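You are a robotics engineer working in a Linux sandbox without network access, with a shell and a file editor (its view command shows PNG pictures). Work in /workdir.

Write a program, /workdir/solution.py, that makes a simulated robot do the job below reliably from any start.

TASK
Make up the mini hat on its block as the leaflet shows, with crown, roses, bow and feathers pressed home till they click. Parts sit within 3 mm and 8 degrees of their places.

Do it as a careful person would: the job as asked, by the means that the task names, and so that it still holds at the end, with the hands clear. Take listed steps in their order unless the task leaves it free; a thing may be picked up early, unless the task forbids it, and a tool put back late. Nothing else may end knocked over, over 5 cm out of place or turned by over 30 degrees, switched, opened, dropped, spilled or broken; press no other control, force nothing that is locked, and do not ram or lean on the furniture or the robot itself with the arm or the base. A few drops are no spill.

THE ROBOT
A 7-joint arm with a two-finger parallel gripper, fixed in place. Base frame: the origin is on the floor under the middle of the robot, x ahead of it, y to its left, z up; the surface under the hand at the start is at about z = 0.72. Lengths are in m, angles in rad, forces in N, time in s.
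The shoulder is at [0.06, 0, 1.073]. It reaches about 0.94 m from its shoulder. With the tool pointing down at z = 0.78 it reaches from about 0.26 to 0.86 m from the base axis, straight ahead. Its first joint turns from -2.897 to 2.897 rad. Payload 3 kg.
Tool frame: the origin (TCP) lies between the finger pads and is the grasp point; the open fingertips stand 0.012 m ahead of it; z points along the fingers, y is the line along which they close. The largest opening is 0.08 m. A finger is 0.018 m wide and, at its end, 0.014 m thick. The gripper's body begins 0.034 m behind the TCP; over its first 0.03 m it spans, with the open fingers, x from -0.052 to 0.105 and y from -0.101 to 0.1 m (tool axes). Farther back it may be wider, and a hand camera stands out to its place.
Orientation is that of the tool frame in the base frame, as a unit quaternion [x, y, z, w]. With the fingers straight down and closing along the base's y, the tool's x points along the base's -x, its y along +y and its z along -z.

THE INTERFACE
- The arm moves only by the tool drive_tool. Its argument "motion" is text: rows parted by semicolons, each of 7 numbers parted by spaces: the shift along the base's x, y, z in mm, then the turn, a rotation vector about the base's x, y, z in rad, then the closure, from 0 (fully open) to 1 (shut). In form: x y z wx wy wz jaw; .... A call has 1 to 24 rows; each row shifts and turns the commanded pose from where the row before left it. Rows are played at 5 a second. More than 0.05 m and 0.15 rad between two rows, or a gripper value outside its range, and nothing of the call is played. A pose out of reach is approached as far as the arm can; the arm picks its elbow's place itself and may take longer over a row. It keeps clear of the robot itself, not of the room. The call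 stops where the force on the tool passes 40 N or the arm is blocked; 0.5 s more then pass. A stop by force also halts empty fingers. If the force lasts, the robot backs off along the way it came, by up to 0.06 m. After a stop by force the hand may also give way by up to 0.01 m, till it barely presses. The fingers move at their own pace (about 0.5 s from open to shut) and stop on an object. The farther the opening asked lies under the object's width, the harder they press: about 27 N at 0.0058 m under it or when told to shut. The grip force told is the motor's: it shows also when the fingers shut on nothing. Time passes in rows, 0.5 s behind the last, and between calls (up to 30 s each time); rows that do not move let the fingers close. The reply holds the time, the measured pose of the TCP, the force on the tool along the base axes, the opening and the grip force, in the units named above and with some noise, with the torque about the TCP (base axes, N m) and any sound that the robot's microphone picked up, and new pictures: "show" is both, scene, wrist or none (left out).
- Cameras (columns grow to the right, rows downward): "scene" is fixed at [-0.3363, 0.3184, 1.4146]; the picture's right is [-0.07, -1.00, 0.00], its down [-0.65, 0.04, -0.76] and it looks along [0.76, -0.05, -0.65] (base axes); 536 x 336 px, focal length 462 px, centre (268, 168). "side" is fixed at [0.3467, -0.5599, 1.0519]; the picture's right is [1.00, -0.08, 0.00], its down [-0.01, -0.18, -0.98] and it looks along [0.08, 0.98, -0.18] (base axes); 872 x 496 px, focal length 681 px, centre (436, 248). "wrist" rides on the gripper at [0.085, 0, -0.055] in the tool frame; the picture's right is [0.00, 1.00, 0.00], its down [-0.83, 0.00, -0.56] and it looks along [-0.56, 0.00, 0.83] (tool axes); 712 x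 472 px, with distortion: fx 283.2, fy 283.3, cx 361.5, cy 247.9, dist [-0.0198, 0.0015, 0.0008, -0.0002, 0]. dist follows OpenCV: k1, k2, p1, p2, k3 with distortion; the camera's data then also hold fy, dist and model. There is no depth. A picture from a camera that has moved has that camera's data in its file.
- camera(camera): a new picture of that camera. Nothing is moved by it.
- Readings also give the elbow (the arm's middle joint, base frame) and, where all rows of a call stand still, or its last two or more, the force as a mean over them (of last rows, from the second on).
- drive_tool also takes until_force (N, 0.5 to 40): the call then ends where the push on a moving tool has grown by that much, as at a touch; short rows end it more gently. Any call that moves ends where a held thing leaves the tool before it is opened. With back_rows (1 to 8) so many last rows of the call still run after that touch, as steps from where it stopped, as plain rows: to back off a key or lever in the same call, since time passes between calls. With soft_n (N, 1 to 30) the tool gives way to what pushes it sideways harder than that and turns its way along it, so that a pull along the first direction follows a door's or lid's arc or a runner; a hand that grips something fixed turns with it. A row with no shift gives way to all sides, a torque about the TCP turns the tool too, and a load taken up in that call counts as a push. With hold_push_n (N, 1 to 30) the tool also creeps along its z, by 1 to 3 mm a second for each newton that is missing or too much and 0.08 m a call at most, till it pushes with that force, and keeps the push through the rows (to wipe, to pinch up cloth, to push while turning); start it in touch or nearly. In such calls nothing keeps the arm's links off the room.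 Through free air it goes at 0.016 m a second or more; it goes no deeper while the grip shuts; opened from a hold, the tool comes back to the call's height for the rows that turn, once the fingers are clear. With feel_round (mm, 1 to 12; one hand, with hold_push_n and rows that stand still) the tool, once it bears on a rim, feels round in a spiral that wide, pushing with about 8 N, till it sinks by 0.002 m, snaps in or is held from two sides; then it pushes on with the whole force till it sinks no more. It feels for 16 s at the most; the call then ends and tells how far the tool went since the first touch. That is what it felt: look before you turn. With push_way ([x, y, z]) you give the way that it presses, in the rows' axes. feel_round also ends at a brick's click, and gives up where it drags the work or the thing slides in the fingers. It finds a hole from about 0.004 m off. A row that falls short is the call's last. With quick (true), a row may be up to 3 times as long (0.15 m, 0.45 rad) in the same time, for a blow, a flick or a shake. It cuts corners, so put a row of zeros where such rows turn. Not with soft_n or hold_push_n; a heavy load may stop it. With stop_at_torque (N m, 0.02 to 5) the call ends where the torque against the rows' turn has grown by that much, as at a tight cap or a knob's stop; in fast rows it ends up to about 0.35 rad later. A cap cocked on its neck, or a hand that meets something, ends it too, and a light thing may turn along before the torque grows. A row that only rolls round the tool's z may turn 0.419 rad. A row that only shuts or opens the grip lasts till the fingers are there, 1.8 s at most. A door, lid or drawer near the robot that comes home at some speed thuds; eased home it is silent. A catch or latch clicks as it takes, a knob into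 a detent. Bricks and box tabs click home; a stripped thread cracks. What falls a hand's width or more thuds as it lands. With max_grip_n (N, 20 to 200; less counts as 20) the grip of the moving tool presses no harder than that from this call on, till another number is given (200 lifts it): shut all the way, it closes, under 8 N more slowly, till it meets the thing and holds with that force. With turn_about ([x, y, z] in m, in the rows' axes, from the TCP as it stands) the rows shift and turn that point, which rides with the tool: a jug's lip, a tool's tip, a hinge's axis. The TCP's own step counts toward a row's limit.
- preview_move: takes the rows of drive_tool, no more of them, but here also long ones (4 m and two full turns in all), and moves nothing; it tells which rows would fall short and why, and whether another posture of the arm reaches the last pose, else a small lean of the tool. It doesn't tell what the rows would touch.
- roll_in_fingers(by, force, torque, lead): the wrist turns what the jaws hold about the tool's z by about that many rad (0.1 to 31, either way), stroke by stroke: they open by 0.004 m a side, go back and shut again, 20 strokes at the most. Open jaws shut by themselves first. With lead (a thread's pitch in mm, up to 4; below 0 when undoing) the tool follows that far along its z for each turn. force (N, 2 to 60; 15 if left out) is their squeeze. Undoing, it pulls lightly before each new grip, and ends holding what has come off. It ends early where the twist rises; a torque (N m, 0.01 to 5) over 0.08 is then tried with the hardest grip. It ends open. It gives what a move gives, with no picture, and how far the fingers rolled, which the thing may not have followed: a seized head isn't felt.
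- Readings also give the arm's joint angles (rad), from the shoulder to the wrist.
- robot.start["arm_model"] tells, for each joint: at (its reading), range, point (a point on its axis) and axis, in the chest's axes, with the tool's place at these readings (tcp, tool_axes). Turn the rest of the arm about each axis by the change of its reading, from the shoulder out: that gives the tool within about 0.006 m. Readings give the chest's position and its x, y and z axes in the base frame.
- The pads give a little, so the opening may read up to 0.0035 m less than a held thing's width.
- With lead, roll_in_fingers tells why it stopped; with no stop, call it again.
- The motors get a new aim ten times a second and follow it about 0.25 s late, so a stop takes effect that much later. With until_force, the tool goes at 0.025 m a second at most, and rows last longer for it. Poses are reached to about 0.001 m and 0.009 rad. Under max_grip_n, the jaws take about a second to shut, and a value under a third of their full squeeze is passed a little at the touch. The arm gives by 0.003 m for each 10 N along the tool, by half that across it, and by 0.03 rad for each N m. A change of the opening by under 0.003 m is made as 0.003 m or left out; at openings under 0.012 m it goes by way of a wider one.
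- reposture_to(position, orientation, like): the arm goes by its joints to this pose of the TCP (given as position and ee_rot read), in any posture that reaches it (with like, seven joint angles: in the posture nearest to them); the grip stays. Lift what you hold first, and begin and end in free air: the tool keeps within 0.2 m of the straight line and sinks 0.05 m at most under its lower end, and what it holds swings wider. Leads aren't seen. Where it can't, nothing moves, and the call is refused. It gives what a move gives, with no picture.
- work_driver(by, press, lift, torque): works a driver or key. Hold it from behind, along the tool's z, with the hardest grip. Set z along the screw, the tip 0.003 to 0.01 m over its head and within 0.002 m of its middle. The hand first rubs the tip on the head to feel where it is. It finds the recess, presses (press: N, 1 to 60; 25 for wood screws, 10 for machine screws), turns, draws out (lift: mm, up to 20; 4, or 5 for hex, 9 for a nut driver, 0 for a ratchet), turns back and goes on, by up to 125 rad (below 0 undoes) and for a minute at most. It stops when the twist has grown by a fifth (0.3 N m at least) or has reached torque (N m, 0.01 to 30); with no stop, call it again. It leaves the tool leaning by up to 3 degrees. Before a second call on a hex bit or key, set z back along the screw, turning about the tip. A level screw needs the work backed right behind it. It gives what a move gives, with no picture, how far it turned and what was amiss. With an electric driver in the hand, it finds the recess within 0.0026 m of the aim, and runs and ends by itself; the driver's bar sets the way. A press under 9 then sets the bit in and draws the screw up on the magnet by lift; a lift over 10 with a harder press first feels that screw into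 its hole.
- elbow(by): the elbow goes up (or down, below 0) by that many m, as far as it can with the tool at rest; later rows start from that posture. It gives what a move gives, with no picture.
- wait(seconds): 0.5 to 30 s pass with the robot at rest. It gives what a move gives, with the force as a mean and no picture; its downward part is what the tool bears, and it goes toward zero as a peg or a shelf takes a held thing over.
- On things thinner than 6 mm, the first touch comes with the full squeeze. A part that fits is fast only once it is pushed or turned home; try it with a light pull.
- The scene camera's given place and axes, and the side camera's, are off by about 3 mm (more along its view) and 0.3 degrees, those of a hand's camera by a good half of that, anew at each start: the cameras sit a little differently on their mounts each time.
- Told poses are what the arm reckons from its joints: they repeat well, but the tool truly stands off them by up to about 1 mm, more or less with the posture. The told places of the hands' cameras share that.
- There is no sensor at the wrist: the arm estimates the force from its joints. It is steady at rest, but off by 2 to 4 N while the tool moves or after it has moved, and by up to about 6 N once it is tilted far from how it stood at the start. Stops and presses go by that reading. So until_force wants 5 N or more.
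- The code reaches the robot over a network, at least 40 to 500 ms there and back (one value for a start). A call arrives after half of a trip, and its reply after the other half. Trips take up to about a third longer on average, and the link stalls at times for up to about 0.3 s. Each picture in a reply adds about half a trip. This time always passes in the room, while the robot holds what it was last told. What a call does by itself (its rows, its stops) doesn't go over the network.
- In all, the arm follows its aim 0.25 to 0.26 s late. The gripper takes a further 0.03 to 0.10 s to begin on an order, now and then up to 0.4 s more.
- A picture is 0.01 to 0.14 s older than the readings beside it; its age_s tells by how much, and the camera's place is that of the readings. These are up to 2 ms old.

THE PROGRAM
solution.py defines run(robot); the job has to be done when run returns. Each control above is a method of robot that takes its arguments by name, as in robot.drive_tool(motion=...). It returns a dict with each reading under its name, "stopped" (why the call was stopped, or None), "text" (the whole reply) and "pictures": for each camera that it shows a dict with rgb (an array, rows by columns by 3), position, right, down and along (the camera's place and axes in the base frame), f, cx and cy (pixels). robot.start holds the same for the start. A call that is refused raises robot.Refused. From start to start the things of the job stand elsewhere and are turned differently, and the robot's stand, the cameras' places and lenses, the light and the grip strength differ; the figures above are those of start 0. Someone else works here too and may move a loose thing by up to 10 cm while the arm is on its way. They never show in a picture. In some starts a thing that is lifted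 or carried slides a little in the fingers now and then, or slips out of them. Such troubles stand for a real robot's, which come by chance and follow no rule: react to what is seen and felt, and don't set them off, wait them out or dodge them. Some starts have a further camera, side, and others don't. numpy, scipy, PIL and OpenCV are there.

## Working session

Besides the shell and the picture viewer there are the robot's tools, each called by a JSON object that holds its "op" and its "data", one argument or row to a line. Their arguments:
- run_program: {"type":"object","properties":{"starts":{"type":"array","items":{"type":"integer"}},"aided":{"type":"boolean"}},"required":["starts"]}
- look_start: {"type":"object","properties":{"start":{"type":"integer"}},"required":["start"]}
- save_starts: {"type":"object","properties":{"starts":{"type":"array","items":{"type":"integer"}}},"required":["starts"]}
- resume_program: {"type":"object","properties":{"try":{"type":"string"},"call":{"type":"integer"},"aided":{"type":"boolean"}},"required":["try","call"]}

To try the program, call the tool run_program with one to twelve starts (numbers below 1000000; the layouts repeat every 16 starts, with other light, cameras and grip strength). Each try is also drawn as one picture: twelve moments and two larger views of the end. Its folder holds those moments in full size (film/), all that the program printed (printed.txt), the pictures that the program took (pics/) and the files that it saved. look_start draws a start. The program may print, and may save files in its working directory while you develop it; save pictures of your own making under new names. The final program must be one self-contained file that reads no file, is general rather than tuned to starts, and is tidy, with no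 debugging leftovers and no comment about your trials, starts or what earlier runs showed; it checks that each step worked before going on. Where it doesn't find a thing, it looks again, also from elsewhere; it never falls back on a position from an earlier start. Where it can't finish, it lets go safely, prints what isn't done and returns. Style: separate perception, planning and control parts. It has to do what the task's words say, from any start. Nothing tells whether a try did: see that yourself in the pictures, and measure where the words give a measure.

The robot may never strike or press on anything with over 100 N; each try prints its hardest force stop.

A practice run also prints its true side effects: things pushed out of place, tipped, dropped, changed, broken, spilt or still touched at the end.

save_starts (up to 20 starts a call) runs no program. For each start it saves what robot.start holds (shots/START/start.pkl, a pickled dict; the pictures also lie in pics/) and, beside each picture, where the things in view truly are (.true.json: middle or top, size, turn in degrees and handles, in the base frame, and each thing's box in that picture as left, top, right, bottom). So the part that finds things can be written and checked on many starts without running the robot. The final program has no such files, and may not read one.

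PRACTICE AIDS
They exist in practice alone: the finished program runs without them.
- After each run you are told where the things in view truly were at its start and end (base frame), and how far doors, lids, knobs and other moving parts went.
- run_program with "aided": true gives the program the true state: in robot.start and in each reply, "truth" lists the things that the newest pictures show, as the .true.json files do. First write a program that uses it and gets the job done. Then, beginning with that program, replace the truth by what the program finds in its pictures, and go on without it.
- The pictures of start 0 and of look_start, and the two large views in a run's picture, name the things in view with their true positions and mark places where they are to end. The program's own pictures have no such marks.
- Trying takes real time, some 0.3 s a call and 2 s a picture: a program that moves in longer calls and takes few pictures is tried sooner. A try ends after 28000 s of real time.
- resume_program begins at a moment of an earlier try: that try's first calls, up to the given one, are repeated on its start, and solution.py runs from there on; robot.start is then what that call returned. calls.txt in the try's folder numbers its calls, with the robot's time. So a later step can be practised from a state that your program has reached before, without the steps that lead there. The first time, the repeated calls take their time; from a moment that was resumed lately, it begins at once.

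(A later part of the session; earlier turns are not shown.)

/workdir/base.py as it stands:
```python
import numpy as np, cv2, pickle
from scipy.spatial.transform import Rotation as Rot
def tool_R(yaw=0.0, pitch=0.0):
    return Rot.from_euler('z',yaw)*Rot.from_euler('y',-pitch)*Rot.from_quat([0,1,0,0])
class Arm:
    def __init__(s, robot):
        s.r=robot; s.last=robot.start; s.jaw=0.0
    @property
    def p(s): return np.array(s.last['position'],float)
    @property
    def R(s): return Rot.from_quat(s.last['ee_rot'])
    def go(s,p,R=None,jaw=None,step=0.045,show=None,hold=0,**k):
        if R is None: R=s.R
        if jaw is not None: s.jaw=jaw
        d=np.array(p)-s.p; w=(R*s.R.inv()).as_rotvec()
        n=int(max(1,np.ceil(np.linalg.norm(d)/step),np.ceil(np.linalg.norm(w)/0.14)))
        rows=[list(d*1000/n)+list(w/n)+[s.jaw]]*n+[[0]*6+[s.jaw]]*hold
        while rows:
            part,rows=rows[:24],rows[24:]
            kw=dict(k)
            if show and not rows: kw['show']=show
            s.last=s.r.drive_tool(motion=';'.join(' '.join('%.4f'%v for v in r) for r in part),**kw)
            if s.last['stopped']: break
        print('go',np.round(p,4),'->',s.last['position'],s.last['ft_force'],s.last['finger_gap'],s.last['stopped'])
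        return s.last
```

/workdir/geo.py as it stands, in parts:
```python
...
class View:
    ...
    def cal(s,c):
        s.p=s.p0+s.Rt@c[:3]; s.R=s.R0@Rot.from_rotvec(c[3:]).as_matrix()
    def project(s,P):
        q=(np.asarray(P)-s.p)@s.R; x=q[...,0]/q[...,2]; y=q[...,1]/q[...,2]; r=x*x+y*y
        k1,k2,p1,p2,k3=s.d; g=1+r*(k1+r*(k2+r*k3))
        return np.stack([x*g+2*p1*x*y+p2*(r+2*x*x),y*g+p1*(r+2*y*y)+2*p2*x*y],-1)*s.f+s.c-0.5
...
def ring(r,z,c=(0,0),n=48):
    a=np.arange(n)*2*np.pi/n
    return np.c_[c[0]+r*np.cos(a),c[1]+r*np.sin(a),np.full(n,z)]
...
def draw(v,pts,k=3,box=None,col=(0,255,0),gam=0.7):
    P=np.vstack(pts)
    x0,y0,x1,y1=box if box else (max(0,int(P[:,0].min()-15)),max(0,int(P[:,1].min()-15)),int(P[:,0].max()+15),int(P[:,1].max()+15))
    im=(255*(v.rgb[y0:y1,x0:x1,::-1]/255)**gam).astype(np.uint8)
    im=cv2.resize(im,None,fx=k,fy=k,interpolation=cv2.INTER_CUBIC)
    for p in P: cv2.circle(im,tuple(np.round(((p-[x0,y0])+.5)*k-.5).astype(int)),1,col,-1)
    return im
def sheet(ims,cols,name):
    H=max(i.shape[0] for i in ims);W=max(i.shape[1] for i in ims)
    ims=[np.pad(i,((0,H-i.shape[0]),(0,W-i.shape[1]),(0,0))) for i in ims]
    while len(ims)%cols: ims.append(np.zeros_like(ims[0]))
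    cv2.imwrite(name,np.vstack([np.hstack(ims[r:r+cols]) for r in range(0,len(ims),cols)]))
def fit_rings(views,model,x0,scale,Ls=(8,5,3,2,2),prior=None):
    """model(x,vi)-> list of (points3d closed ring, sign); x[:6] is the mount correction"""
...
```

```bash
cd /workdir; cat runs/004*/printed.txt | cut -c1-230 | head -28
```

```text
go [0.5   0.339 0.95 ] -> [0.5007, 0.3375, 0.9505] [-1.0, 0.3, -0.6] 0.08 None
go [0.5   0.339 0.8  ] -> [0.4998, 0.3405, 0.7992] [0.0, -0.4, -0.5] 0.08 None
dict_keys(['stopped', 'text', 'taken', 'pictures']) [0.4151 0.3408 0.8546] [ 5.629e-01 -8.000e-04 -8.266e-01]
dict_keys(['stopped', 'text', 'taken', 'pictures']) [0.4151 0.3407 0.8546] [ 5.629e-01 -8.000e-04 -8.266e-01]
dict_keys(['stopped', 'text', 'taken', 'pictures']) [0.4151 0.3407 0.8546] [ 5.628e-01 -8.000e-04 -8.266e-01]
[0, 0, 0, 0, 0, 0, 0] 1 6.6 [0.4998, 0.3404, 0.7992] [0.0, 1.0, 0.0, 0.0] [0.2, -0.3, -0.6] [0.4152 0.3407 0.8546] [ 5.629e-01 -8.000e-04 -8.266e-01] [ 3.e-04  1.e+00 -8.e-04]
[0, 0, 0, 0, 0, 0, 0] 1 7.5 [0.4998, 0.3404, 0.7992] [0.0, 1.0, 0.0, 0.0] [0.2, -0.4, -0.3] [0.4152 0.3407 0.8546] [ 5.629e-01 -8.000e-04 -8.266e-01] [ 3.e-04  1.e+00 -8.e-04]
[0.3, 0, 0, 0, 0, 0, 0] 1 8.5 [0.4998, 0.3404, 0.7992] [0.0, 1.0, 0.0, 0.0] [0.1, -0.3, -0.4] [0.4152 0.3407 0.8546] [ 5.629e-01 -8.000e-04 -8.266e-01] [ 3.e-04  1.e+00 -8.e-04]
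[0.3, 0, 0, 0, 0, 0, 0] 1 9.4 [0.4998, 0.3404, 0.7992] [0.0, 1.0, 0.0, 0.0] [0.0, -0.4, -0.5] [0.4151 0.3407 0.8546] [ 5.629e-01 -8.000e-04 -8.266e-01] [ 3.e-04  1.e+00 -8.e-04]
[0.3, 0, 0, 0, 0, 0, 0] 1 10.4 [0.4998, 0.3404, 0.7992] [0.0, 1.0, 0.0, 0.0] [0.1, -0.4, -0.6] [0.4151 0.3407 0.8546] [ 5.629e-01 -8.000e-04 -8.266e-01] [ 3.e-04  1.e+00 -8.e-04]
[0.3, 0, 0, 0, 0, 0, 0] 1 11.3 [0.5007, 0.3404, 0.7994] [0.001, 1.0, 0.0, 0.0] [-1.0, 0.3, -1.4] [0.4159 0.341  0.8546] [ 0.5624 -0.0013 -0.8269] [ 7.0e-04  1.0e+00 -1.1e-03]
[0.3, 0, 0, 0, 0, 0, 0] 1 12.3 [0.5005, 0.3406, 0.7996] [0.0, 1.0, 0.0, 0.0] [-0.8, 0.4, -1.3] [0.4157 0.3412 0.8547] [ 5.628e-01 -7.000e-04 -8.266e-01] [ 4.e-04  1.e+00 -8.e-04]
[0.3, 0, 0, 0, 0, 0, 0] 1 13.2 [0.5014, 0.3401, 0.7995] [0.0, 1.0, 0.0, 0.0] [-1.0, 1.1, -0.9] [0.417  0.3403 0.8546] [ 5.627e-01 -7.000e-04 -8.267e-01] [ 7.e-04  1.e+00 -5.e-04]
[0, -0.3, 0, 0, 0, 0, 0] 1 14.2 [0.5013, 0.3402, 0.7995] [0.0, 1.0, 0.0, 0.0] [-1.2, 1.2, -1.0] [0.4169 0.3404 0.8546] [ 5.628e-01 -7.000e-04 -8.267e-01] [ 6.e-04  1.e+00 -5.e-04]
[0, -0.3, 0, 0, 0, 0, 0] 1 15.2 [0.5014, 0.3401, 0.7995] [0.0, 1.0, 0.0, 0.0] [-1.2, 1.3, -1.0] [0.4169 0.3404 0.8546] [ 5.628e-01 -7.000e-04 -8.267e-01] [ 6.e-04  1.e+00 -5.e-04]
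[0, -0.3, 0, 0, 0, 0, 0] 1 16.1 [0.5014, 0.3401, 0.7995] [0.0, 1.0, 0.0, 0.0] [-1.2, 1.2, -0.9] [0.4169 0.3404 0.8546] [ 5.628e-01 -7.000e-04 -8.267e-01] [ 6.e-04  1.e+00 -5.e-04]
[0, -0.3, 0, 0, 0, 0, 0] 1 17.0 [0.501, 0.3393, 0.7996] [0.0, 1.0, 0.0, 0.0] [-0.7, 1.9, -1.1] [0.4162 0.3395 0.8546] [ 5.631e-01 -7.000e-04 -8.264e-01] [ 3.e-04  1.e+00 -6.e-04]
[-1, 0, 0, 0, 0, 0, 0] 1 18.0 [0.501, 0.3394, 0.7996] [0.0, 1.0, 0.0, 0.0] [-0.6, 1.8, -1.1] [0.4162 0.3396 0.8546] [ 5.630e-01 -8.000e-04 -8.265e-01] [ 3.e-04  1.e+00 -7.e-04]
[-1, 0, 0, 0, 0, 0, 0] 1 19.0 [0.4995, 0.339, 0.7994] [0.0, 1.0, 0.0, 0.0] [0.2, 1.7, -0.7] [0.4147 0.3392 0.8546] [ 5.630e-01 -7.000e-04 -8.264e-01] [ 3.e-04  1.e+00 -6.e-04]
[-1, 0, 0, 0, 0, 0, 0] 1 19.9 [0.4987, 0.3398, 0.7995] [0.0, 1.0, 0.0, 0.0] [0.0, 1.3, -0.8] [0.4137 0.3399 0.8546] [ 5.628e-01 -7.000e-04 -8.266e-01] [ 1.e-04  1.e+00 -8.e-04]
[0, 0, 10, 0, 0, 0, 0] 1 20.8 [0.4981, 0.3386, 0.8095] [0.0, 1.0, 0.0, 0.0] [-0.3, 0.7, -1.2] [0.413  0.3391 0.8646] [ 5.627e-01 -6.000e-04 -8.267e-01] [ 7.e-04  1.e+00 -2.e-04]
[0, 0, 10, 0, 0, 0, 0] 1 21.8 [0.4984, 0.339, 0.8194] [0.0, 1.0, 0.0, 0.0] [-1.6, 1.9, -0.7] [0.4133 0.3394 0.8746] [ 5.629e-01 -4.000e-04 -8.266e-01] [ 1.e-04  1.e+00 -5.e-04]
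[0, 0, 10, 0, 0, 0, 0] 1 22.7 [0.4983, 0.3391, 0.8293] [0.0, 1.0, 0.0, 0.0] [-0.5, -1.2, -1.4] [0.4133 0.3394 0.8843] [ 5.631e-01 -6.000e-04 -8.264e-01] [ 4.e-04  1.e+00 -5.e-04]
[0, 0, -10, 0, 0, 0, 0] 1 23.7 [0.4984, 0.3397, 0.82] [0.0, 1.0, 0.0, 0.0] [-0.5, -0.7, -0.7] [0.4134 0.3399 0.8752] [ 5.625e-01 -5.000e-04 -8.268e-01] [ 6.e-04  1.e+00 -1.e-04]
[0, 0, -10, 0, 0, 0, 0] 1 24.6 [0.4985, 0.3401, 0.8102] [0.0, 1.0, 0.0, 0.0] [-1.1, 0.0, -0.3] [0.4135 0.34   0.8657] [ 0.5627 -0.0009 -0.8267] [ 6.e-04  1.e+00 -7.e-04]
[0, 0, -10, 0, 0, 0, 0] 1 25.6 [0.4985, 0.3394, 0.7997] [0.0, 1.0, 0.0, 0.0] [-0.9, -0.4, 0.8] [0.4136 0.3397 0.8546] [ 5.626e-01 -8.000e-04 -8.267e-01] [-1.e-04  1.e+00 -1.e-03]
go [0.4952 0.339  0.7829] -> [0.4951, 0.3387, 0.7829] [-0.8, 1.7, -0.3] 0.08 None
go [0.456 0.339 0.841] -> [0.4559, 0.339, 0.8411] [0.6, 1.0, -0.4] 0.08 None
```

```bash
cd /workdir; cat > tmp/m2.py <<'E'
import sys; sys.path.insert(0,'.')
from geo import *
np.set_printoptions(precision=2,suppress=True,linewidth=160)
S=pickle.load(open('runs/004_start6/close.pkl','rb'))
V=[View(s[1]) for s in S]
def holes(v):
    im=v.im; g=(im[...,1]-im[...,0]>6)&(im[...,1]-im[...,2]>6)
    g=cv2.morphologyEx(g.astype(np.uint8),cv2.MORPH_CLOSE,np.ones((7,7)))
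    n,lab,st,ce=cv2.connectedComponentsWithStats(g); o=[]
    for i in range(1,n):
        if st[i,4]<100 or ce[i,0]>680 or ce[i,0]<30 or ce[i,1]<20 or ce[i,1]>420: continue
        m=cv2.erode((lab==i).astype(np.uint8),np.ones((3,3)))>0
        gr=im[...,1]; b=cv2.morphologyEx(gr,cv2.MORPH_BLACKHAT,cv2.getStructuringElement(cv2.MORPH_ELLIPSE,(17,17)))*m
        b2=cv2.GaussianBlur(b,(0,0),2); y,x=np.unravel_index(b2.argmax(),b.shape)
        w=np.clip(b[y-8:y+9,x-8:x+9]-0.4*b2.max(),0,0.3*b2.max()); yy,xx=np.mgrid[-8:9,-8:9]
        o.append([x+(w*xx).sum()/w.sum(),y+(w*yy).sum()/w.sum()])
    return np.array(o)
obs=[holes(v) for v in V]
ANG=np.radians([35,145,195,245,295,345])
def res(x):
    r=[]
    for v,o in zip(V,obs):
        v.cal(x[:6]); P=np.c_[x[6]+x[10]*np.cos(ANG+x[9]),x[7]+x[10]*np.sin(ANG+x[9]),np.full(6,x[8])]
        uv=v.project(P); d=o[:,None]-uv[None]; j=np.linalg.norm(d,axis=2).argmin(1); r.append(d[np.arange(len(o)),j].ravel())
    return np.concatenate(r+[x[3:6]/0.003*0.3])
s=least_squares(res,[0]*6+[0.483,0.339,0.733,np.radians(60),0.05],x_scale=0.001,loss='cauchy',f_scale=1)
print(s.x*1000,np.degrees(s.x[9]),np.median(abs(s.fun)))
def model(x,vi):
    c=x[6:8]; z=x[8]; out=[]
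    for a in ANG+x[9]:
        q=c+x[10]*np.array([np.cos(a),np.sin(a)])
        out+= [(ring(x[11],z,q,12),1),(ring(x[12],z,q,16),0)]
    out+=[(ring(x[13],x[15],c),0),(ring(x[14],x[15],c),0),(ring(x[16],x[17],c,100),1)]
    return out
x=fit_rings(V,model,list(s.x)+[0.002,0.005,0.018,0.0205,0.738,0.0755,0.723],0.001,Ls=(3,3,2,2),prior=lambda y:y[3:6]/0.003)
print(x*1000,np.degrees(x[9]))
pickle.dump(x,open('tmp/brim6.pkl','wb'))
for vi,v in enumerate(V):
    def m1(y,_):
        z=x.copy(); z[6:10]=y[6:10]; z[15]+=y[8]-x[8]; z[17]+=y[8]-x[8]; return model(z,0)
    y=fit_rings([v],m1,x[:10],0.001,Ls=(3,2,2),prior=lambda y:(y[:6]-x[:6])*1e6)
    print(vi,(y[6:9]-x[6:9])*1000,np.degrees(y[9]-x[9]).round(2))
sheet([draw(V[i],[V[i].project(P) for P,_ in model(x,0)],k=2) for i in (0,9)],2,'tmp/a.png')
E
python3 tmp/m2.py | grep -v median
```

```text
[   4.27    0.81   -1.02  -21.02   -1.82    2.13  483.58  338.53  733.32 1039.85   52.12] 59.579227189063374 0.4573420453660333
[   1.92    0.68   -3.04   -0.59   -0.61    1.29  483.61  338.57  734.33 1040.53   52.03    2.37    5.45   18.12   20.54  738.39   75.32  723.56] 59.6182361225598
0 [0.05 0.14 0.28] -0.01
1 [ 0.59 -0.16 -0.71] 0.02
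2 [ 0.11 -0.08 -0.04] 0.03
3 [-0.03 -0.01 -0.08] -0.0
4 [-0.04  0.15 -0.07] 0.01
5 [ 0.04 -0.19  0.18] -0.01
6 [ 0.04  0.06 -0.12] 0.01
7 [-0.13 -0.   -0.18] 0.01
8 [-0.03  0.03  0.07] 0.01
9 [-0.06 -0.11 -0.01] -0.0
10 [-0.16  0.28  0.28] 0.0
11 [-0.07 -0.03  0.04] -0.02
12 [ 0.21  0.14 -0.14] -0.04
13 [-0.08 -0.05 -0.02] -0.0
```

View /workdir/tmp/a.png

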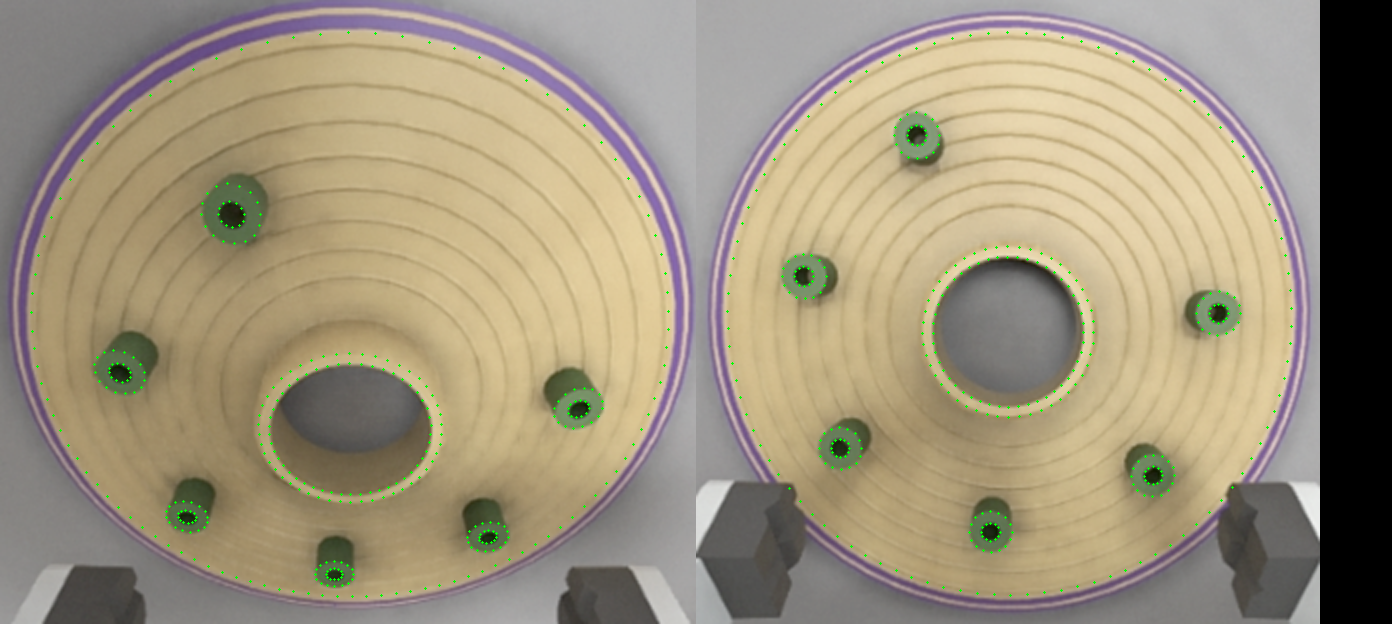

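```bash
cd /workdir; cat >> geo.py <<'E'
def rectify(v,o,ex,ey,xr,yr,k=8,grid=5,gam=0.7):
    xs=np.arange(xr[0]*k,xr[1]*k)/k/1000; ys=np.arange(yr[1]*k,yr[0]*k,-1)/k/1000
    P=np.array(o)+xs[None,:,None]*np.array(ex)+ys[:,None,None]*np.array(ey)
    uv=v.project(P).astype(np.float32)
    im=cv2.remap((255*(v.rgb[...,::-1]/255)**gam).astype(np.uint8),uv[...,0],uv[...,1],cv2.INTER_CUBIC)
    ov=im.copy()
    for x in range(-200,200,grid):
        X=int((x-xr[0])*k); Y=int((yr[1]-x)*k); c=(0,0,255) if x==0 else (255,0,0)
        cv2.line(ov,(X,0),(X,9999),c,1); cv2.line(ov,(0,Y),(9999,Y),c,1)
    im=cv2.addWeighted(im,.75,ov,.25,0)
    for x in range(-200,200,grid*2):
        cv2.putText(im,str(x),(int((x-xr[0])*k)+1,im.shape[0]-3),0,.35,(0,0,0),1); cv2.putText(im,str(x),(1,int((yr[1]-x)*k)-1),0,.35,(0,0,0),1)
    return im
def side(v,o,xr,yr,k=8,**kw):
    d=np.array(o)-v.p; d[2]=0; d/=np.linalg.norm(d)
    return rectify(v,o,[d[1],-d[0],0],[0,0,1],xr,yr,k,**kw)
E
cat base.py > solution.py; cat >> solution.py <<'E'
def snap(a,name,S):
    r=a.r.camera(camera='wrist'); S.append((name,r['pictures']['wrist'],a.p,a.R.as_quat(),a.last['finger_gap']))
def view(a,tgt,yaw,pitch,dist,name,S,off=(0,0,0)):
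    R=tool_R(yaw,pitch)
    cam=np.array(tgt)-R.apply([-0.56,0,0.83])*dist+off
    a.go(cam-R.apply([0.085,0,-0.055]),R,hold=2); snap(a,name,S)
def up(a,z=0.92): a.go([a.p[0],a.p[1],z])
def run(robot):
    a=Arm(robot); S=[]
    # low side views (camera just over the table, fingers high)
    def low(t,yaw,d,name,h=0.05,pitch=0.6):
        R=tool_R(yaw,pitch); cam=np.array([t[0]-d*np.cos(yaw),t[1]-d*np.sin(yaw),t[2]+h]); p=cam-R.apply([0.085,0,-0.055])
        a.go([p[0],p[1],0.92],R); a.go(p,R,hold=2); snap(a,name,S); up(a)
    low([0.457,-0.017,0.75],0.0,0.13,'block',0.045)
    low([0.629,0.115,0.745],0.0,0.11,'crown',0.05)
    low([0.483,0.339,0.73],0.0,0.12,'brim',0.04)
    low([0.495,-0.169,0.775],0.3,0.07,'rose',0.025)
    low([0.566,-0.215,0.775],0.9,0.07,'bow',0.05,0.4)
    low([0.67,-0.132,0.80],0.21,0.12,'feather',0.05,0.4)
    for t,n in (([0.629,0.115,0.75],'crown'),([0.566,-0.215,0.775],'bow')):
        a.go([t[0],t[1],0.92],tool_R(0,0))
        for yaw,pitch in ((0,0),(1,0),(-1,0),(0,-.6)): view(a,t,yaw,pitch,0.15,n,S)
        up(a)
    # feather from above
    yaw=np.radians(-78); f=np.array([0.672,-0.139])-0.0072*np.array([np.cos(yaw),np.sin(yaw)])
    R=tool_R(yaw,0); g=f+0.008*np.array([np.cos(yaw),np.sin(yaw)])
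    a.go([*g,0.92],R,jaw=0.7); a.go([*g,0.865],R); snap(a,'f',S)
    r=a.go([*g,0.818],R,until_force=6,show='both'); print(r['text'])
    r=a.go(a.p,jaw=1.0,hold=4); print(r['text']); snap(a,'f',S); robot.camera(camera='side')
    r=a.go(a.p+[0,0,0.03],step=.01); snap(a,'f',S);robot.camera(camera='side')
    r=a.go(a.p+[0,0,0.05],step=.02); snap(a,'f',S);robot.camera(camera='side')
    pickle.dump(S,open('close.pkl','wb'))
E
```

```text
(no output)
```

{"op": "run_program", "data": {
  "starts": [6]
}}

```text
start 6: the program ran to its end; ended at 82 s after 57 calls; force stops 0; side effects: ht plume is still touched; picture: runs/005_start6/film.png
truly, at the start (base frame, m): hat block middle [0.457, -0.017, 0.749], turned 89.0 degrees; straw hat brim middle [0.483, 0.339, 0.729], turned 60.0 degrees; hat band middle [0.658, 0.221, 0.726], turned -73.0 degrees; pearl hatpin middle [0.673, 0.005, 0.725], turned 5.0 degrees; straw hat crown middle [0.629, 0.115, 0.743], turned -92.0 degrees; hat feather middle [0.672, -0.139, 0.799], turned -78.0 degrees; hat rose middle [0.507, -0.228, 0.769], turned -78.0 degrees; hat rose middle [0.554, -0.157, 0.769], turned -78.0 degrees; hat rose middle [0.495, -0.169, 0.769], turned -78.0 degrees; hat bow middle [0.566, -0.215, 0.768], turned -78.0 degrees; hat feather middle [0.685, -0.198, 0.799], turned -78.0 degrees; mini hat leaflet middle [0.843, 0.04, 0.853], turned -91.0 degrees; trimmings block middle [0.589, -0.18, 0.742], turned -78.0 degrees
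truly, at the end (base frame, m): hat block middle [0.457, -0.017, 0.749], turned 89.0 degrees; straw hat brim middle [0.483, 0.339, 0.729], turned 60.0 degrees; hat band middle [0.658, 0.221, 0.726], turned -73.0 degrees; pearl hatpin middle [0.673, 0.005, 0.725], turned 5.0 degrees; straw hat crown middle [0.629, 0.115, 0.743], turned -92.0 degrees; hat feather middle [0.671, -0.139, 0.88], turned -78.0 degrees; hat rose middle [0.507, -0.228, 0.769], turned -78.0 degrees; hat rose middle [0.553, -0.156, 0.769], turned -78.0 degrees; hat rose middle [0.494, -0.169, 0.769], turned -78.0 degrees; hat bow middle [0.565, -0.215, 0.768], turned -78.0 degrees; hat feather middle [0.684, -0.197, 0.799], turned -78.0 degrees; trimmings block middle [0.589, -0.179, 0.742], turned -78.0 degrees; mini hat leaflet middle [0.843, 0.04, 0.853], turned -91.0 degrees
6499 -0.1363  0.92  ] -> [0.6498, -0.1365, 0.9197] [0.7, 0.3, -1.2] 0.08 None
go [0.629 0.115 0.92 ] -> [0.6295, 0.1156, 0.9201] [-0.5, 0.4, -0.9] 0.08 None
go [0.63   0.115  0.8195] -> [0.6291, 0.1146, 0.8202] [-2.0, 0.6, -0.7] 0.08 None
go [0.6295 0.1158 0.8195] -> [0.6303, 0.1159, 0.8192] [-1.2, 0.4, 0.5] 0.08 None
go [0.6295 0.1142 0.8195] -> [0.6285, 0.1144, 0.8193] [0.4, -0.2, -0.9] 0.08 None
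go [0.6691 0.115  0.8068] -> [0.6688, 0.1153, 0.8066] [-2.7, -1.3, -0.6] 0.08 None
go [0.6688 0.1153 0.92  ] -> [0.669, 0.1155, 0.9203] [-1.7, -0.5, -2.6] 0.08 None
go [ 0.566 -0.215  0.92 ] -> [0.5666, -0.2142, 0.9192] [-0.5, 0.6, 0.7] 0.08 None
go [ 0.567  -0.215   0.8445] -> [0.5668, -0.2161, 0.8447] [0.1, 2.0, 0.4] 0.08 None
go [ 0.5665 -0.2142  0.8445] -> [0.567, -0.2143, 0.845] [-1.0, 0.8, -0.3] 0.08 None
go [ 0.5665 -0.2158  0.8445] -> [0.5663, -0.2161, 0.8451] [-0.1, 0.6, 0.1] 0.08 None
go [ 0.6061 -0.215   0.8318] -> [0.6063, -0.2151, 0.8316] [-2.3, 1.1, -2.2] 0.08 None
go [ 0.6063 -0.2151  0.92  ] -> [0.6062, -0.2151, 0.92] [-2.8, 0.5, -3.2] 0.08 None
go [ 0.6722 -0.1398  0.92  ] -> [0.6716, -0.1401, 0.92] [-0.8, -0.3, -0.1] 0.0244 None
go [ 0.6722 -0.1398  0.865 ] -> [0.6725, -0.1394, 0.8648] [-0.1, 0.6, 0.8] 0.0244 None
go [ 0.6722 -0.1398  0.818 ] -> [0.6723, -0.1404, 0.818] [-1.2, 0.9, 1.1] 0.0244 None
t: 75.5
position: [0.6723, -0.1404, 0.818]
ee_rot: [0.631, 0.776, -0.001, 0.0]
ft_force: [-1.2, 0.9, 1.1]
ft_torque: [-0.08, -0.11, 0.05]
finger_gap: 0.0244
finger_force: 0.1
joint angles: [-0.585, 0.646, 0.374, 1.895, -0.367, 0.668, 1.375]
elbow: [0.286, -0.1141, 1.279]
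joints allow a turn about the tool's z of: [1.571, -5.411]
chest position: [-0.0002, 0.0, 1.073]
chest axes: [[1.0, 0.0, 0.0001], [0.0, 1.0, 0.0], [-0.0001, 0.0, 1.0]]
go [ 0.6723 -0.1404  0.818 ] -> [0.6725, -0.1404, 0.8181] [-0.6, 0.7, 1.2] 0.0028 None
t: 77.6
position: [0.6725, -0.1404, 0.8181]
ee_rot: [0.631, 0.776, -0.001, 0.001]
ft_force: [-0.6, 0.7, 1.2]
mean force: [-0.71, 0.71, 1.14]
ft_torque: [-0.1, -0.21, 0.01]
finger_gap: 0.0028
finger_force: 29.1
joint angles: [-0.585, 0.646, 0.374, 1.897, -0.367, 0.665, 1.375]
elbow: [0.286, -0.1141, 1.279]
joints allow a turn about the tool's z of: [1.571, -5.411]
chest position: [-0.0001, 0.0, 1.073]
chest axes: [[1.0, 0.0, 0.0], [0.0, 1.0, 0.0], [0.0, 0.0, 1.0]]
go [ 0.6725 -0.1404  0.8481] -> [0.672, -0.1405, 0.848] [-0.7, 1.0, -2.5] 0.0028 None
go [ 0.672  -0.1405  0.898 ] -> [0.6718, -0.1409, 0.899] [-1.7, 0.1, -1.4] 0.0028 None
```

```bash
cd /workdir; cat > tmp/m3.py <<'E'
import sys; sys.path.insert(0,'.')
from geo import *
cal=pickle.load(open('tmp/brim6.pkl','rb'))[:6]
S=pickle.load(open('runs/005_start6/close.pkl','rb'))
V=[View(s[1],cal) for s in S]
print([(i,s[0]) for i,s in enumerate(S)])
y=np.radians(-78); ex=np.array([np.cos(y),np.sin(y),0])
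f=np.array([0.672,-0.139,0.764])-0.0072*ex
a=side(V[0],[0.457,-0.017,0.72],(-70,70),(-10,65),6)
b=side(V[1],[0.629,0.115,0.72],(-35,35),(-20,55),6)
c=side(V[2],[0.4836,0.3386,0.72],(-30,30),(-10,30),8)
d=side(V[3],[0.495,-0.169,0.764],(-20,20),(-10,30),8)
e=rectify(V[4],[0.566,-0.215,0.764],ex,[0,0,1],(-22,22),(-10,30),8)
g=rectify(V[5],f,ex,[0,0,1],(-15,30),(-8,88),8)
H=np.zeros((780,1630,3),np.uint8)
for im,(x,yy) in ((a,(0,0)),(b,(845,0)),(c,(0,455)),(d,(490,455)),(e,(820,455)),(g,(1270,0))):
    H[yy:yy+im.shape[0],x:x+im.shape[1]]=im
cv2.imwrite('tmp/a.png',H)
import glob
fs=sorted(glob.glob('runs/005_start6/pics/*side.png'))
sheet([V[-1].rgb[150:,180:540,::-1],V[-3].rgb[150:,180:540,::-1],cv2.imread(fs[-1])],3,'tmp/b.png')
E
python3 tmp/m3.py
```

```text
[(0, 'block'), (1, 'crown'), (2, 'brim'), (3, 'rose'), (4, 'bow'), (5, 'feather'), (6, 'crown'), (7, 'crown'), (8, 'crown'), (9, 'crown'), (10, 'bow'), (11, 'bow'), (12, 'bow'), (13, 'bow'), (14, 'f'), (15, 'f'), (16, 'f'), (17, 'f')]
```

View /workdir/tmp/a.png

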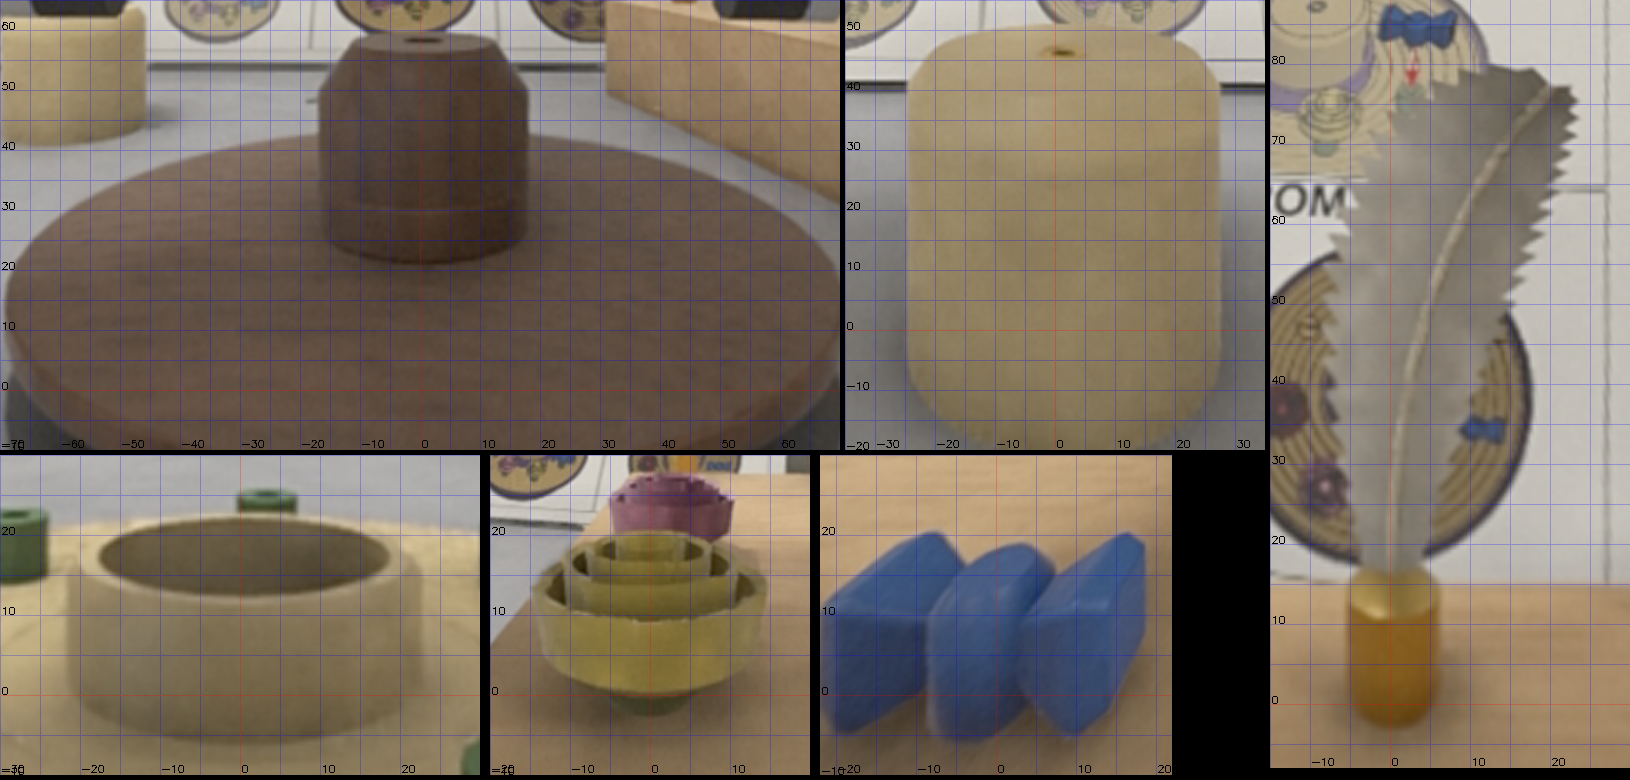

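View /workdir/tmp/b.png

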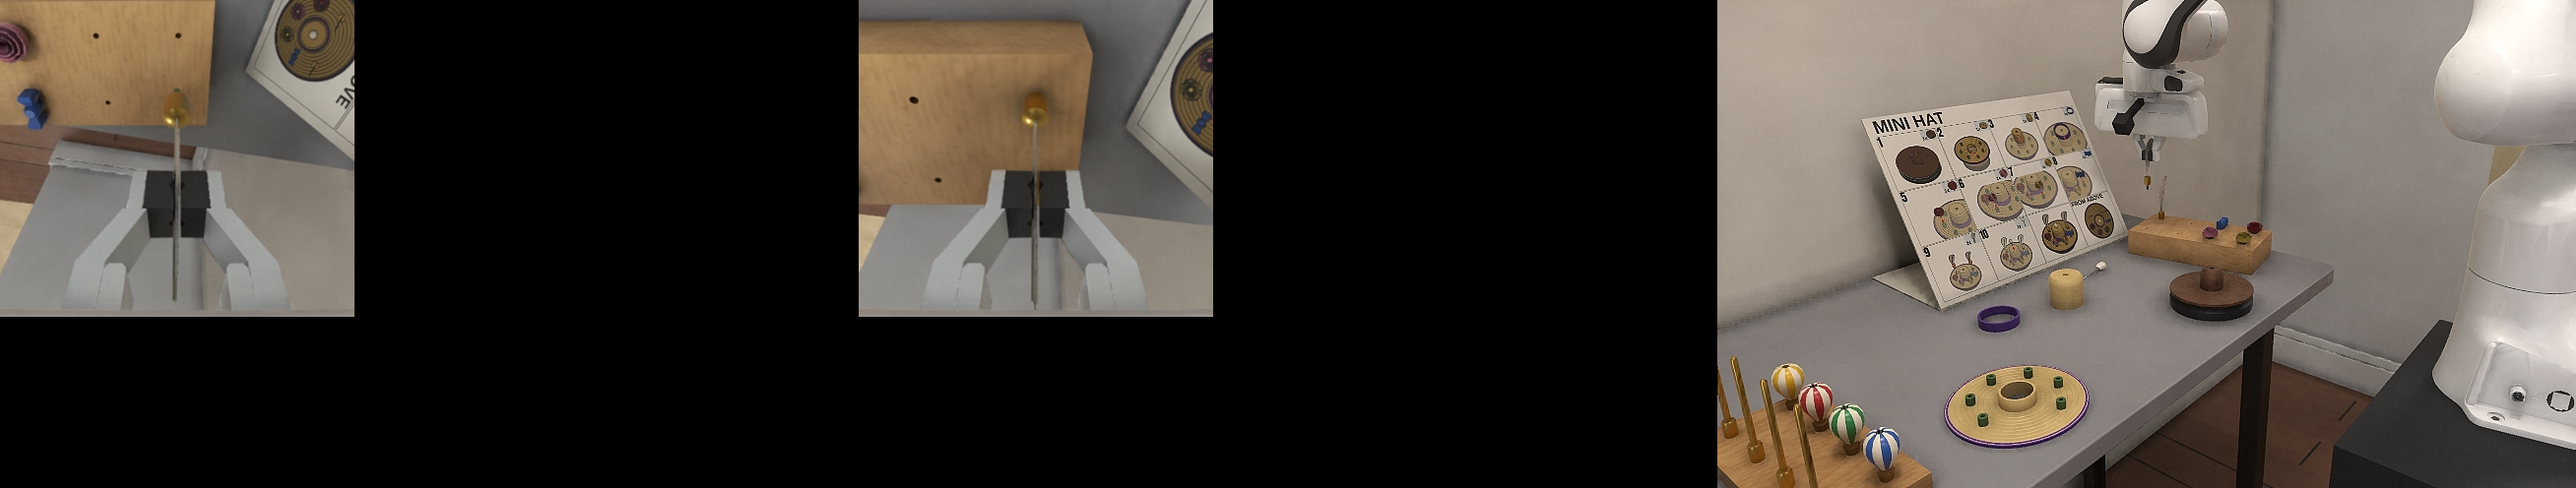

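```bash
cd /workdir; cat base.py > solution.py; cat >> solution.py <<'E'
def snap(a,name,S):
    r=a.r.camera(camera='wrist'); S.append((name,r['pictures']['wrist'],a.p,a.R.as_quat(),a.last['finger_gap']))
def up(a,z=0.90): a.go([a.p[0],a.p[1],z])
def run(robot):
    a=Arm(robot); S=[]
    y=np.radians(-78); ex=np.array([np.cos(y),np.sin(y)]); ey=np.array([-ex[1],ex[0]]); c=np.array([0.5893,-0.1803])
    a.go([0.58,0.1,0.9],tool_R()); 
    for j in (0,0.3,0.6,0.8): a.go(a.p,jaw=j,hold=3); snap(a,'jaw',S)
    for name,p,z,yaw,op in (('rose',c-.03*ex-.09*ey,0.779,0.2,0.45),('bow',c+.03*ex-.03*ey,0.779,y,0.6),('crown',[0.629,0.115],0.757,0,0),('band',[0.658,0.221],0.735,0,0),('brim',[0.4836,0.3386],0.738,0,0.25)):
        a.go([*p,0.9],tool_R(yaw,0),jaw=op); a.go([*p,z+0.03]); snap(a,name+'_pre',S)
        a.go([*p,z],until_force=6); snap(a,name+'_at',S)
        a.go(a.p,jaw=1,hold=4); snap(a,name+'_shut',S); q=a.p
        a.go(q+[0,0,0.03],step=0.01); a.go(q+[0,0,0.07]); snap(a,name+'_held',S)
        a.go(q+[0,0,0.012]); a.go(q,step=0.002,until_force=6); a.go(a.p,jaw=op,hold=3); up(a)
    # pin
    y=np.radians(5); d=np.array([-np.sin(y),np.cos(y)])
    h=np.array([0.673,0.005])-0.0175*d
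    a.go([*h,0.9],tool_R(y+np.pi/2,0),jaw=0.5); a.go([*h,0.76]); snap(a,'pin_pre',S); a.go([*h,0.734],until_force=6); snap(a,'pin_at',S)
    a.go(a.p,jaw=1,hold=4); snap(a,'pin_shut',S); a.go(a.p+[0,0,0.05],step=0.02); snap(a,'pin_held',S)
    pickle.dump(S,open('close.pkl','wb'))
E
```

```text
(no output)
```

{"op": "run_program", "data": {
  "starts": [6]
}}

```text
start 6: the program ran to its end; ended at 106 s after 88 calls; force stops 0; side effects: ht pin is still touched; picture: runs/006_start6/film.png
truly, at the start (base frame, m): hat block middle [0.457, -0.017, 0.749], turned 89.0 degrees; straw hat brim middle [0.483, 0.339, 0.729], turned 60.0 degrees; hat band middle [0.658, 0.221, 0.726], turned -73.0 degrees; pearl hatpin middle [0.673, 0.005, 0.725], turned 5.0 degrees; straw hat crown middle [0.629, 0.115, 0.743], turned -92.0 degrees; hat feather middle [0.672, -0.139, 0.799], turned -78.0 degrees; hat rose middle [0.507, -0.228, 0.769], turned -78.0 degrees; hat rose middle [0.554, -0.157, 0.769], turned -78.0 degrees; hat rose middle [0.495, -0.169, 0.769], turned -78.0 degrees; hat bow middle [0.566, -0.215, 0.768], turned -78.0 degrees; hat feather middle [0.685, -0.198, 0.799], turned -78.0 degrees; mini hat leaflet middle [0.843, 0.04, 0.853], turned -91.0 degrees; trimmings block middle [0.589, -0.18, 0.742], turned -78.0 degrees
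truly, at the end (base frame, m): hat block middle [0.457, -0.017, 0.749], turned 89.0 degrees; straw hat brim middle [0.483, 0.338, 0.729], turned 60.0 degrees; hat band middle [0.658, 0.221, 0.726], turned -73.0 degrees; pearl hatpin middle [0.673, 0.006, 0.776], turned 4.0 degrees; straw hat crown middle [0.629, 0.115, 0.743], turned -93.0 degrees; hat feather middle [0.672, -0.139, 0.799], turned -78.0 degrees; hat rose middle [0.507, -0.227, 0.769], turned -78.0 degrees; hat rose middle [0.554, -0.156, 0.769], turned -78.0 degrees; hat rose middle [0.495, -0.169, 0.769], turned -78.0 degrees; hat bow middle [0.566, -0.215, 0.768], turned -78.0 degrees; hat feather middle [0.685, -0.198, 0.799], turned -78.0 degrees; mini hat leaflet middle [0.843, 0.04, 0.853], turned -91.0 degrees; trimmings block middle [0.589, -0.18, 0.742], turned -78.0 degrees
.8, 0.0] 0.0506 None
go [0.628  0.1149 0.757 ] -> [0.6281, 0.1149, 0.7571] [-1.9, 0.5, 2.6] 0.0506 None
go [0.6281 0.1149 0.7571] -> [0.628, 0.1149, 0.7572] [-1.9, 0.4, 2.9] 0.0796 None
go [0.628  0.1149 0.9   ] -> [0.6268, 0.1144, 0.9003] [-2.3, 0.1, -3.0] 0.0796 None
go [0.658 0.221 0.9  ] -> [0.6584, 0.2215, 0.8994] [-1.5, -0.5, -1.5] 0.0796 None
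go [0.658 0.221 0.765] -> [0.6584, 0.2209, 0.7655] [0.5, 0.2, 1.3] 0.0796 None
go [0.658 0.221 0.735] -> [0.6582, 0.2207, 0.7352] [0.7, 0.8, 0.1] 0.0796 None
go [0.6582 0.2207 0.7352] -> [0.6581, 0.2206, 0.7352] [0.6, 0.9, 0.0] 0.0573 None
go [0.6581 0.2206 0.7652] -> [0.6581, 0.2205, 0.7647] [-1.0, 0.6, -1.2] 0.0573 None
go [0.6581 0.2206 0.8052] -> [0.6582, 0.2207, 0.8055] [-1.0, 1.3, -0.4] 0.0573 None
go [0.6581 0.2206 0.7472] -> [0.6577, 0.2207, 0.7474] [-1.7, 0.4, 0.7] 0.0573 None
go [0.6581 0.2206 0.7352] -> [0.6587, 0.2208, 0.7353] [-1.2, 1.5, 0.4] 0.0573 None
go [0.6587 0.2208 0.7353] -> [0.6587, 0.2208, 0.7354] [-1.1, 1.5, 0.5] 0.08 None
go [0.6587 0.2208 0.9   ] -> [0.6585, 0.2207, 0.8994] [-1.9, 1.6, -0.5] 0.08 None
go [0.4836 0.3386 0.9   ] -> [0.4837, 0.3382, 0.8998] [-0.2, 0.7, -0.8] 0.06 None
go [0.4836 0.3386 0.768 ] -> [0.4846, 0.3391, 0.7691] [-1.7, -0.2, -0.4] 0.06 None
go [0.4836 0.3386 0.738 ] -> [0.4829, 0.3384, 0.7371] [-0.8, -1.6, 0.2] 0.06 None
go [0.4829 0.3384 0.7371] -> [0.4821, 0.3387, 0.737] [0.0, -1.1, -0.1] 0.0428 None
go [0.4821 0.3387 0.767 ] -> [0.4826, 0.3382, 0.767] [-0.9, -0.2, -1.6] 0.0428 None
go [0.4821 0.3387 0.807 ] -> [0.4822, 0.3389, 0.8067] [-2.0, 0.3, -2.2] 0.043 None
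go [0.4821 0.3387 0.749 ] -> [0.4814, 0.3391, 0.7493] [-1.2, -0.3, 0.1] 0.0428 None
go [0.4821 0.3387 0.737 ] -> [0.4822, 0.3381, 0.7368] [-1.7, 1.6, -0.1] 0.043 None
go [0.4822 0.3381 0.7368] -> [0.4822, 0.338, 0.7368] [-1.7, 1.5, 0.3] 0.0598 None
go [0.4822 0.338  0.9   ] -> [0.4823, 0.3384, 0.9002] [-1.5, 0.2, -2.2] 0.0598 None
go [ 0.6745 -0.0124  0.9   ] -> [0.6746, -0.0115, 0.9006] [-1.3, 1.9, -1.4] 0.0398 None
go [ 0.6745 -0.0124  0.76  ] -> [0.6749, -0.0129, 0.7598] [0.2, -0.7, 0.1] 0.0398 None
go [ 0.6745 -0.0124  0.734 ] -> [0.6744, -0.0123, 0.735] [-1.7, -0.4, 0.5] 0.0398 stopped in row 1: the force on the tool changed by as much as was asked; the commanded pose now lies on the row's line, as far along as the tool got
go [ 0.6744 -0.0123  0.735 ] -> [0.6744, -0.0124, 0.735] [-1.3, -0.4, 0.2] 0.0133 None
go [ 0.6744 -0.0124  0.785 ] -> [0.6738, -0.0121, 0.7855] [-0.4, 1.1, -1.9] 0.0133 None
```

```bash
cd /workdir; cat > tmp/m4.py <<'E'
import sys; sys.path.insert(0,'.')
from geo import *
cal=pickle.load(open('tmp/brim6.pkl','rb'))[:6]
S=pickle.load(open('runs/006_start6/close.pkl','rb'))
V={s[0]:View(s[1],cal) for s in S}
print([(i,s[0],s[4]) for i,s in enumerate(S)])
def cr(n,k=3,box=(270,250,455,420)): 
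    x0,y0,x1,y1=box
    return cv2.resize((255*(V[n].rgb[y0:y1,x0:x1,::-1]/255)**.7).astype(np.uint8),None,fx=k,fy=k,interpolation=cv2.INTER_CUBIC)
sheet([cr('rose_held'),cr('bow_held'),cr('pin_held'),cr('crown_held',1.5,(180,132,550,472)),cr('band_held',1.5,(180,132,550,472)),cr('brim_held',.78,(0,0,712,472))],3,'tmp/a.png')
E
python3 tmp/m4.py
```

```text
[(0, 'jaw', 0.08), (1, 'jaw', 0.0559), (2, 'jaw', 0.032), (3, 'jaw', 0.0161), (4, 'rose_pre', 0.0439), (5, 'rose_at', 0.0439), (6, 'rose_shut', 0.0262), (7, 'rose_held', 0.0262), (8, 'bow_pre', 0.0322), (9, 'bow_at', 0.0322), (10, 'bow_shut', 0.0113), (11, 'bow_held', 0.0113), (12, 'crown_pre', 0.0798), (13, 'crown_at', 0.0798), (14, 'crown_shut', 0.0506), (15, 'crown_held', 0.0506), (16, 'band_pre', 0.0796), (17, 'band_at', 0.0796), (18, 'band_shut', 0.0573), (19, 'band_held', 0.0573), (20, 'brim_pre', 0.06), (21, 'brim_at', 0.06), (22, 'brim_shut', 0.0428), (23, 'brim_held', 0.043), (24, 'pin_pre', 0.0398), (25, 'pin_at', 0.0398), (26, 'pin_shut', 0.0133), (27, 'pin_held', 0.0133)]
```

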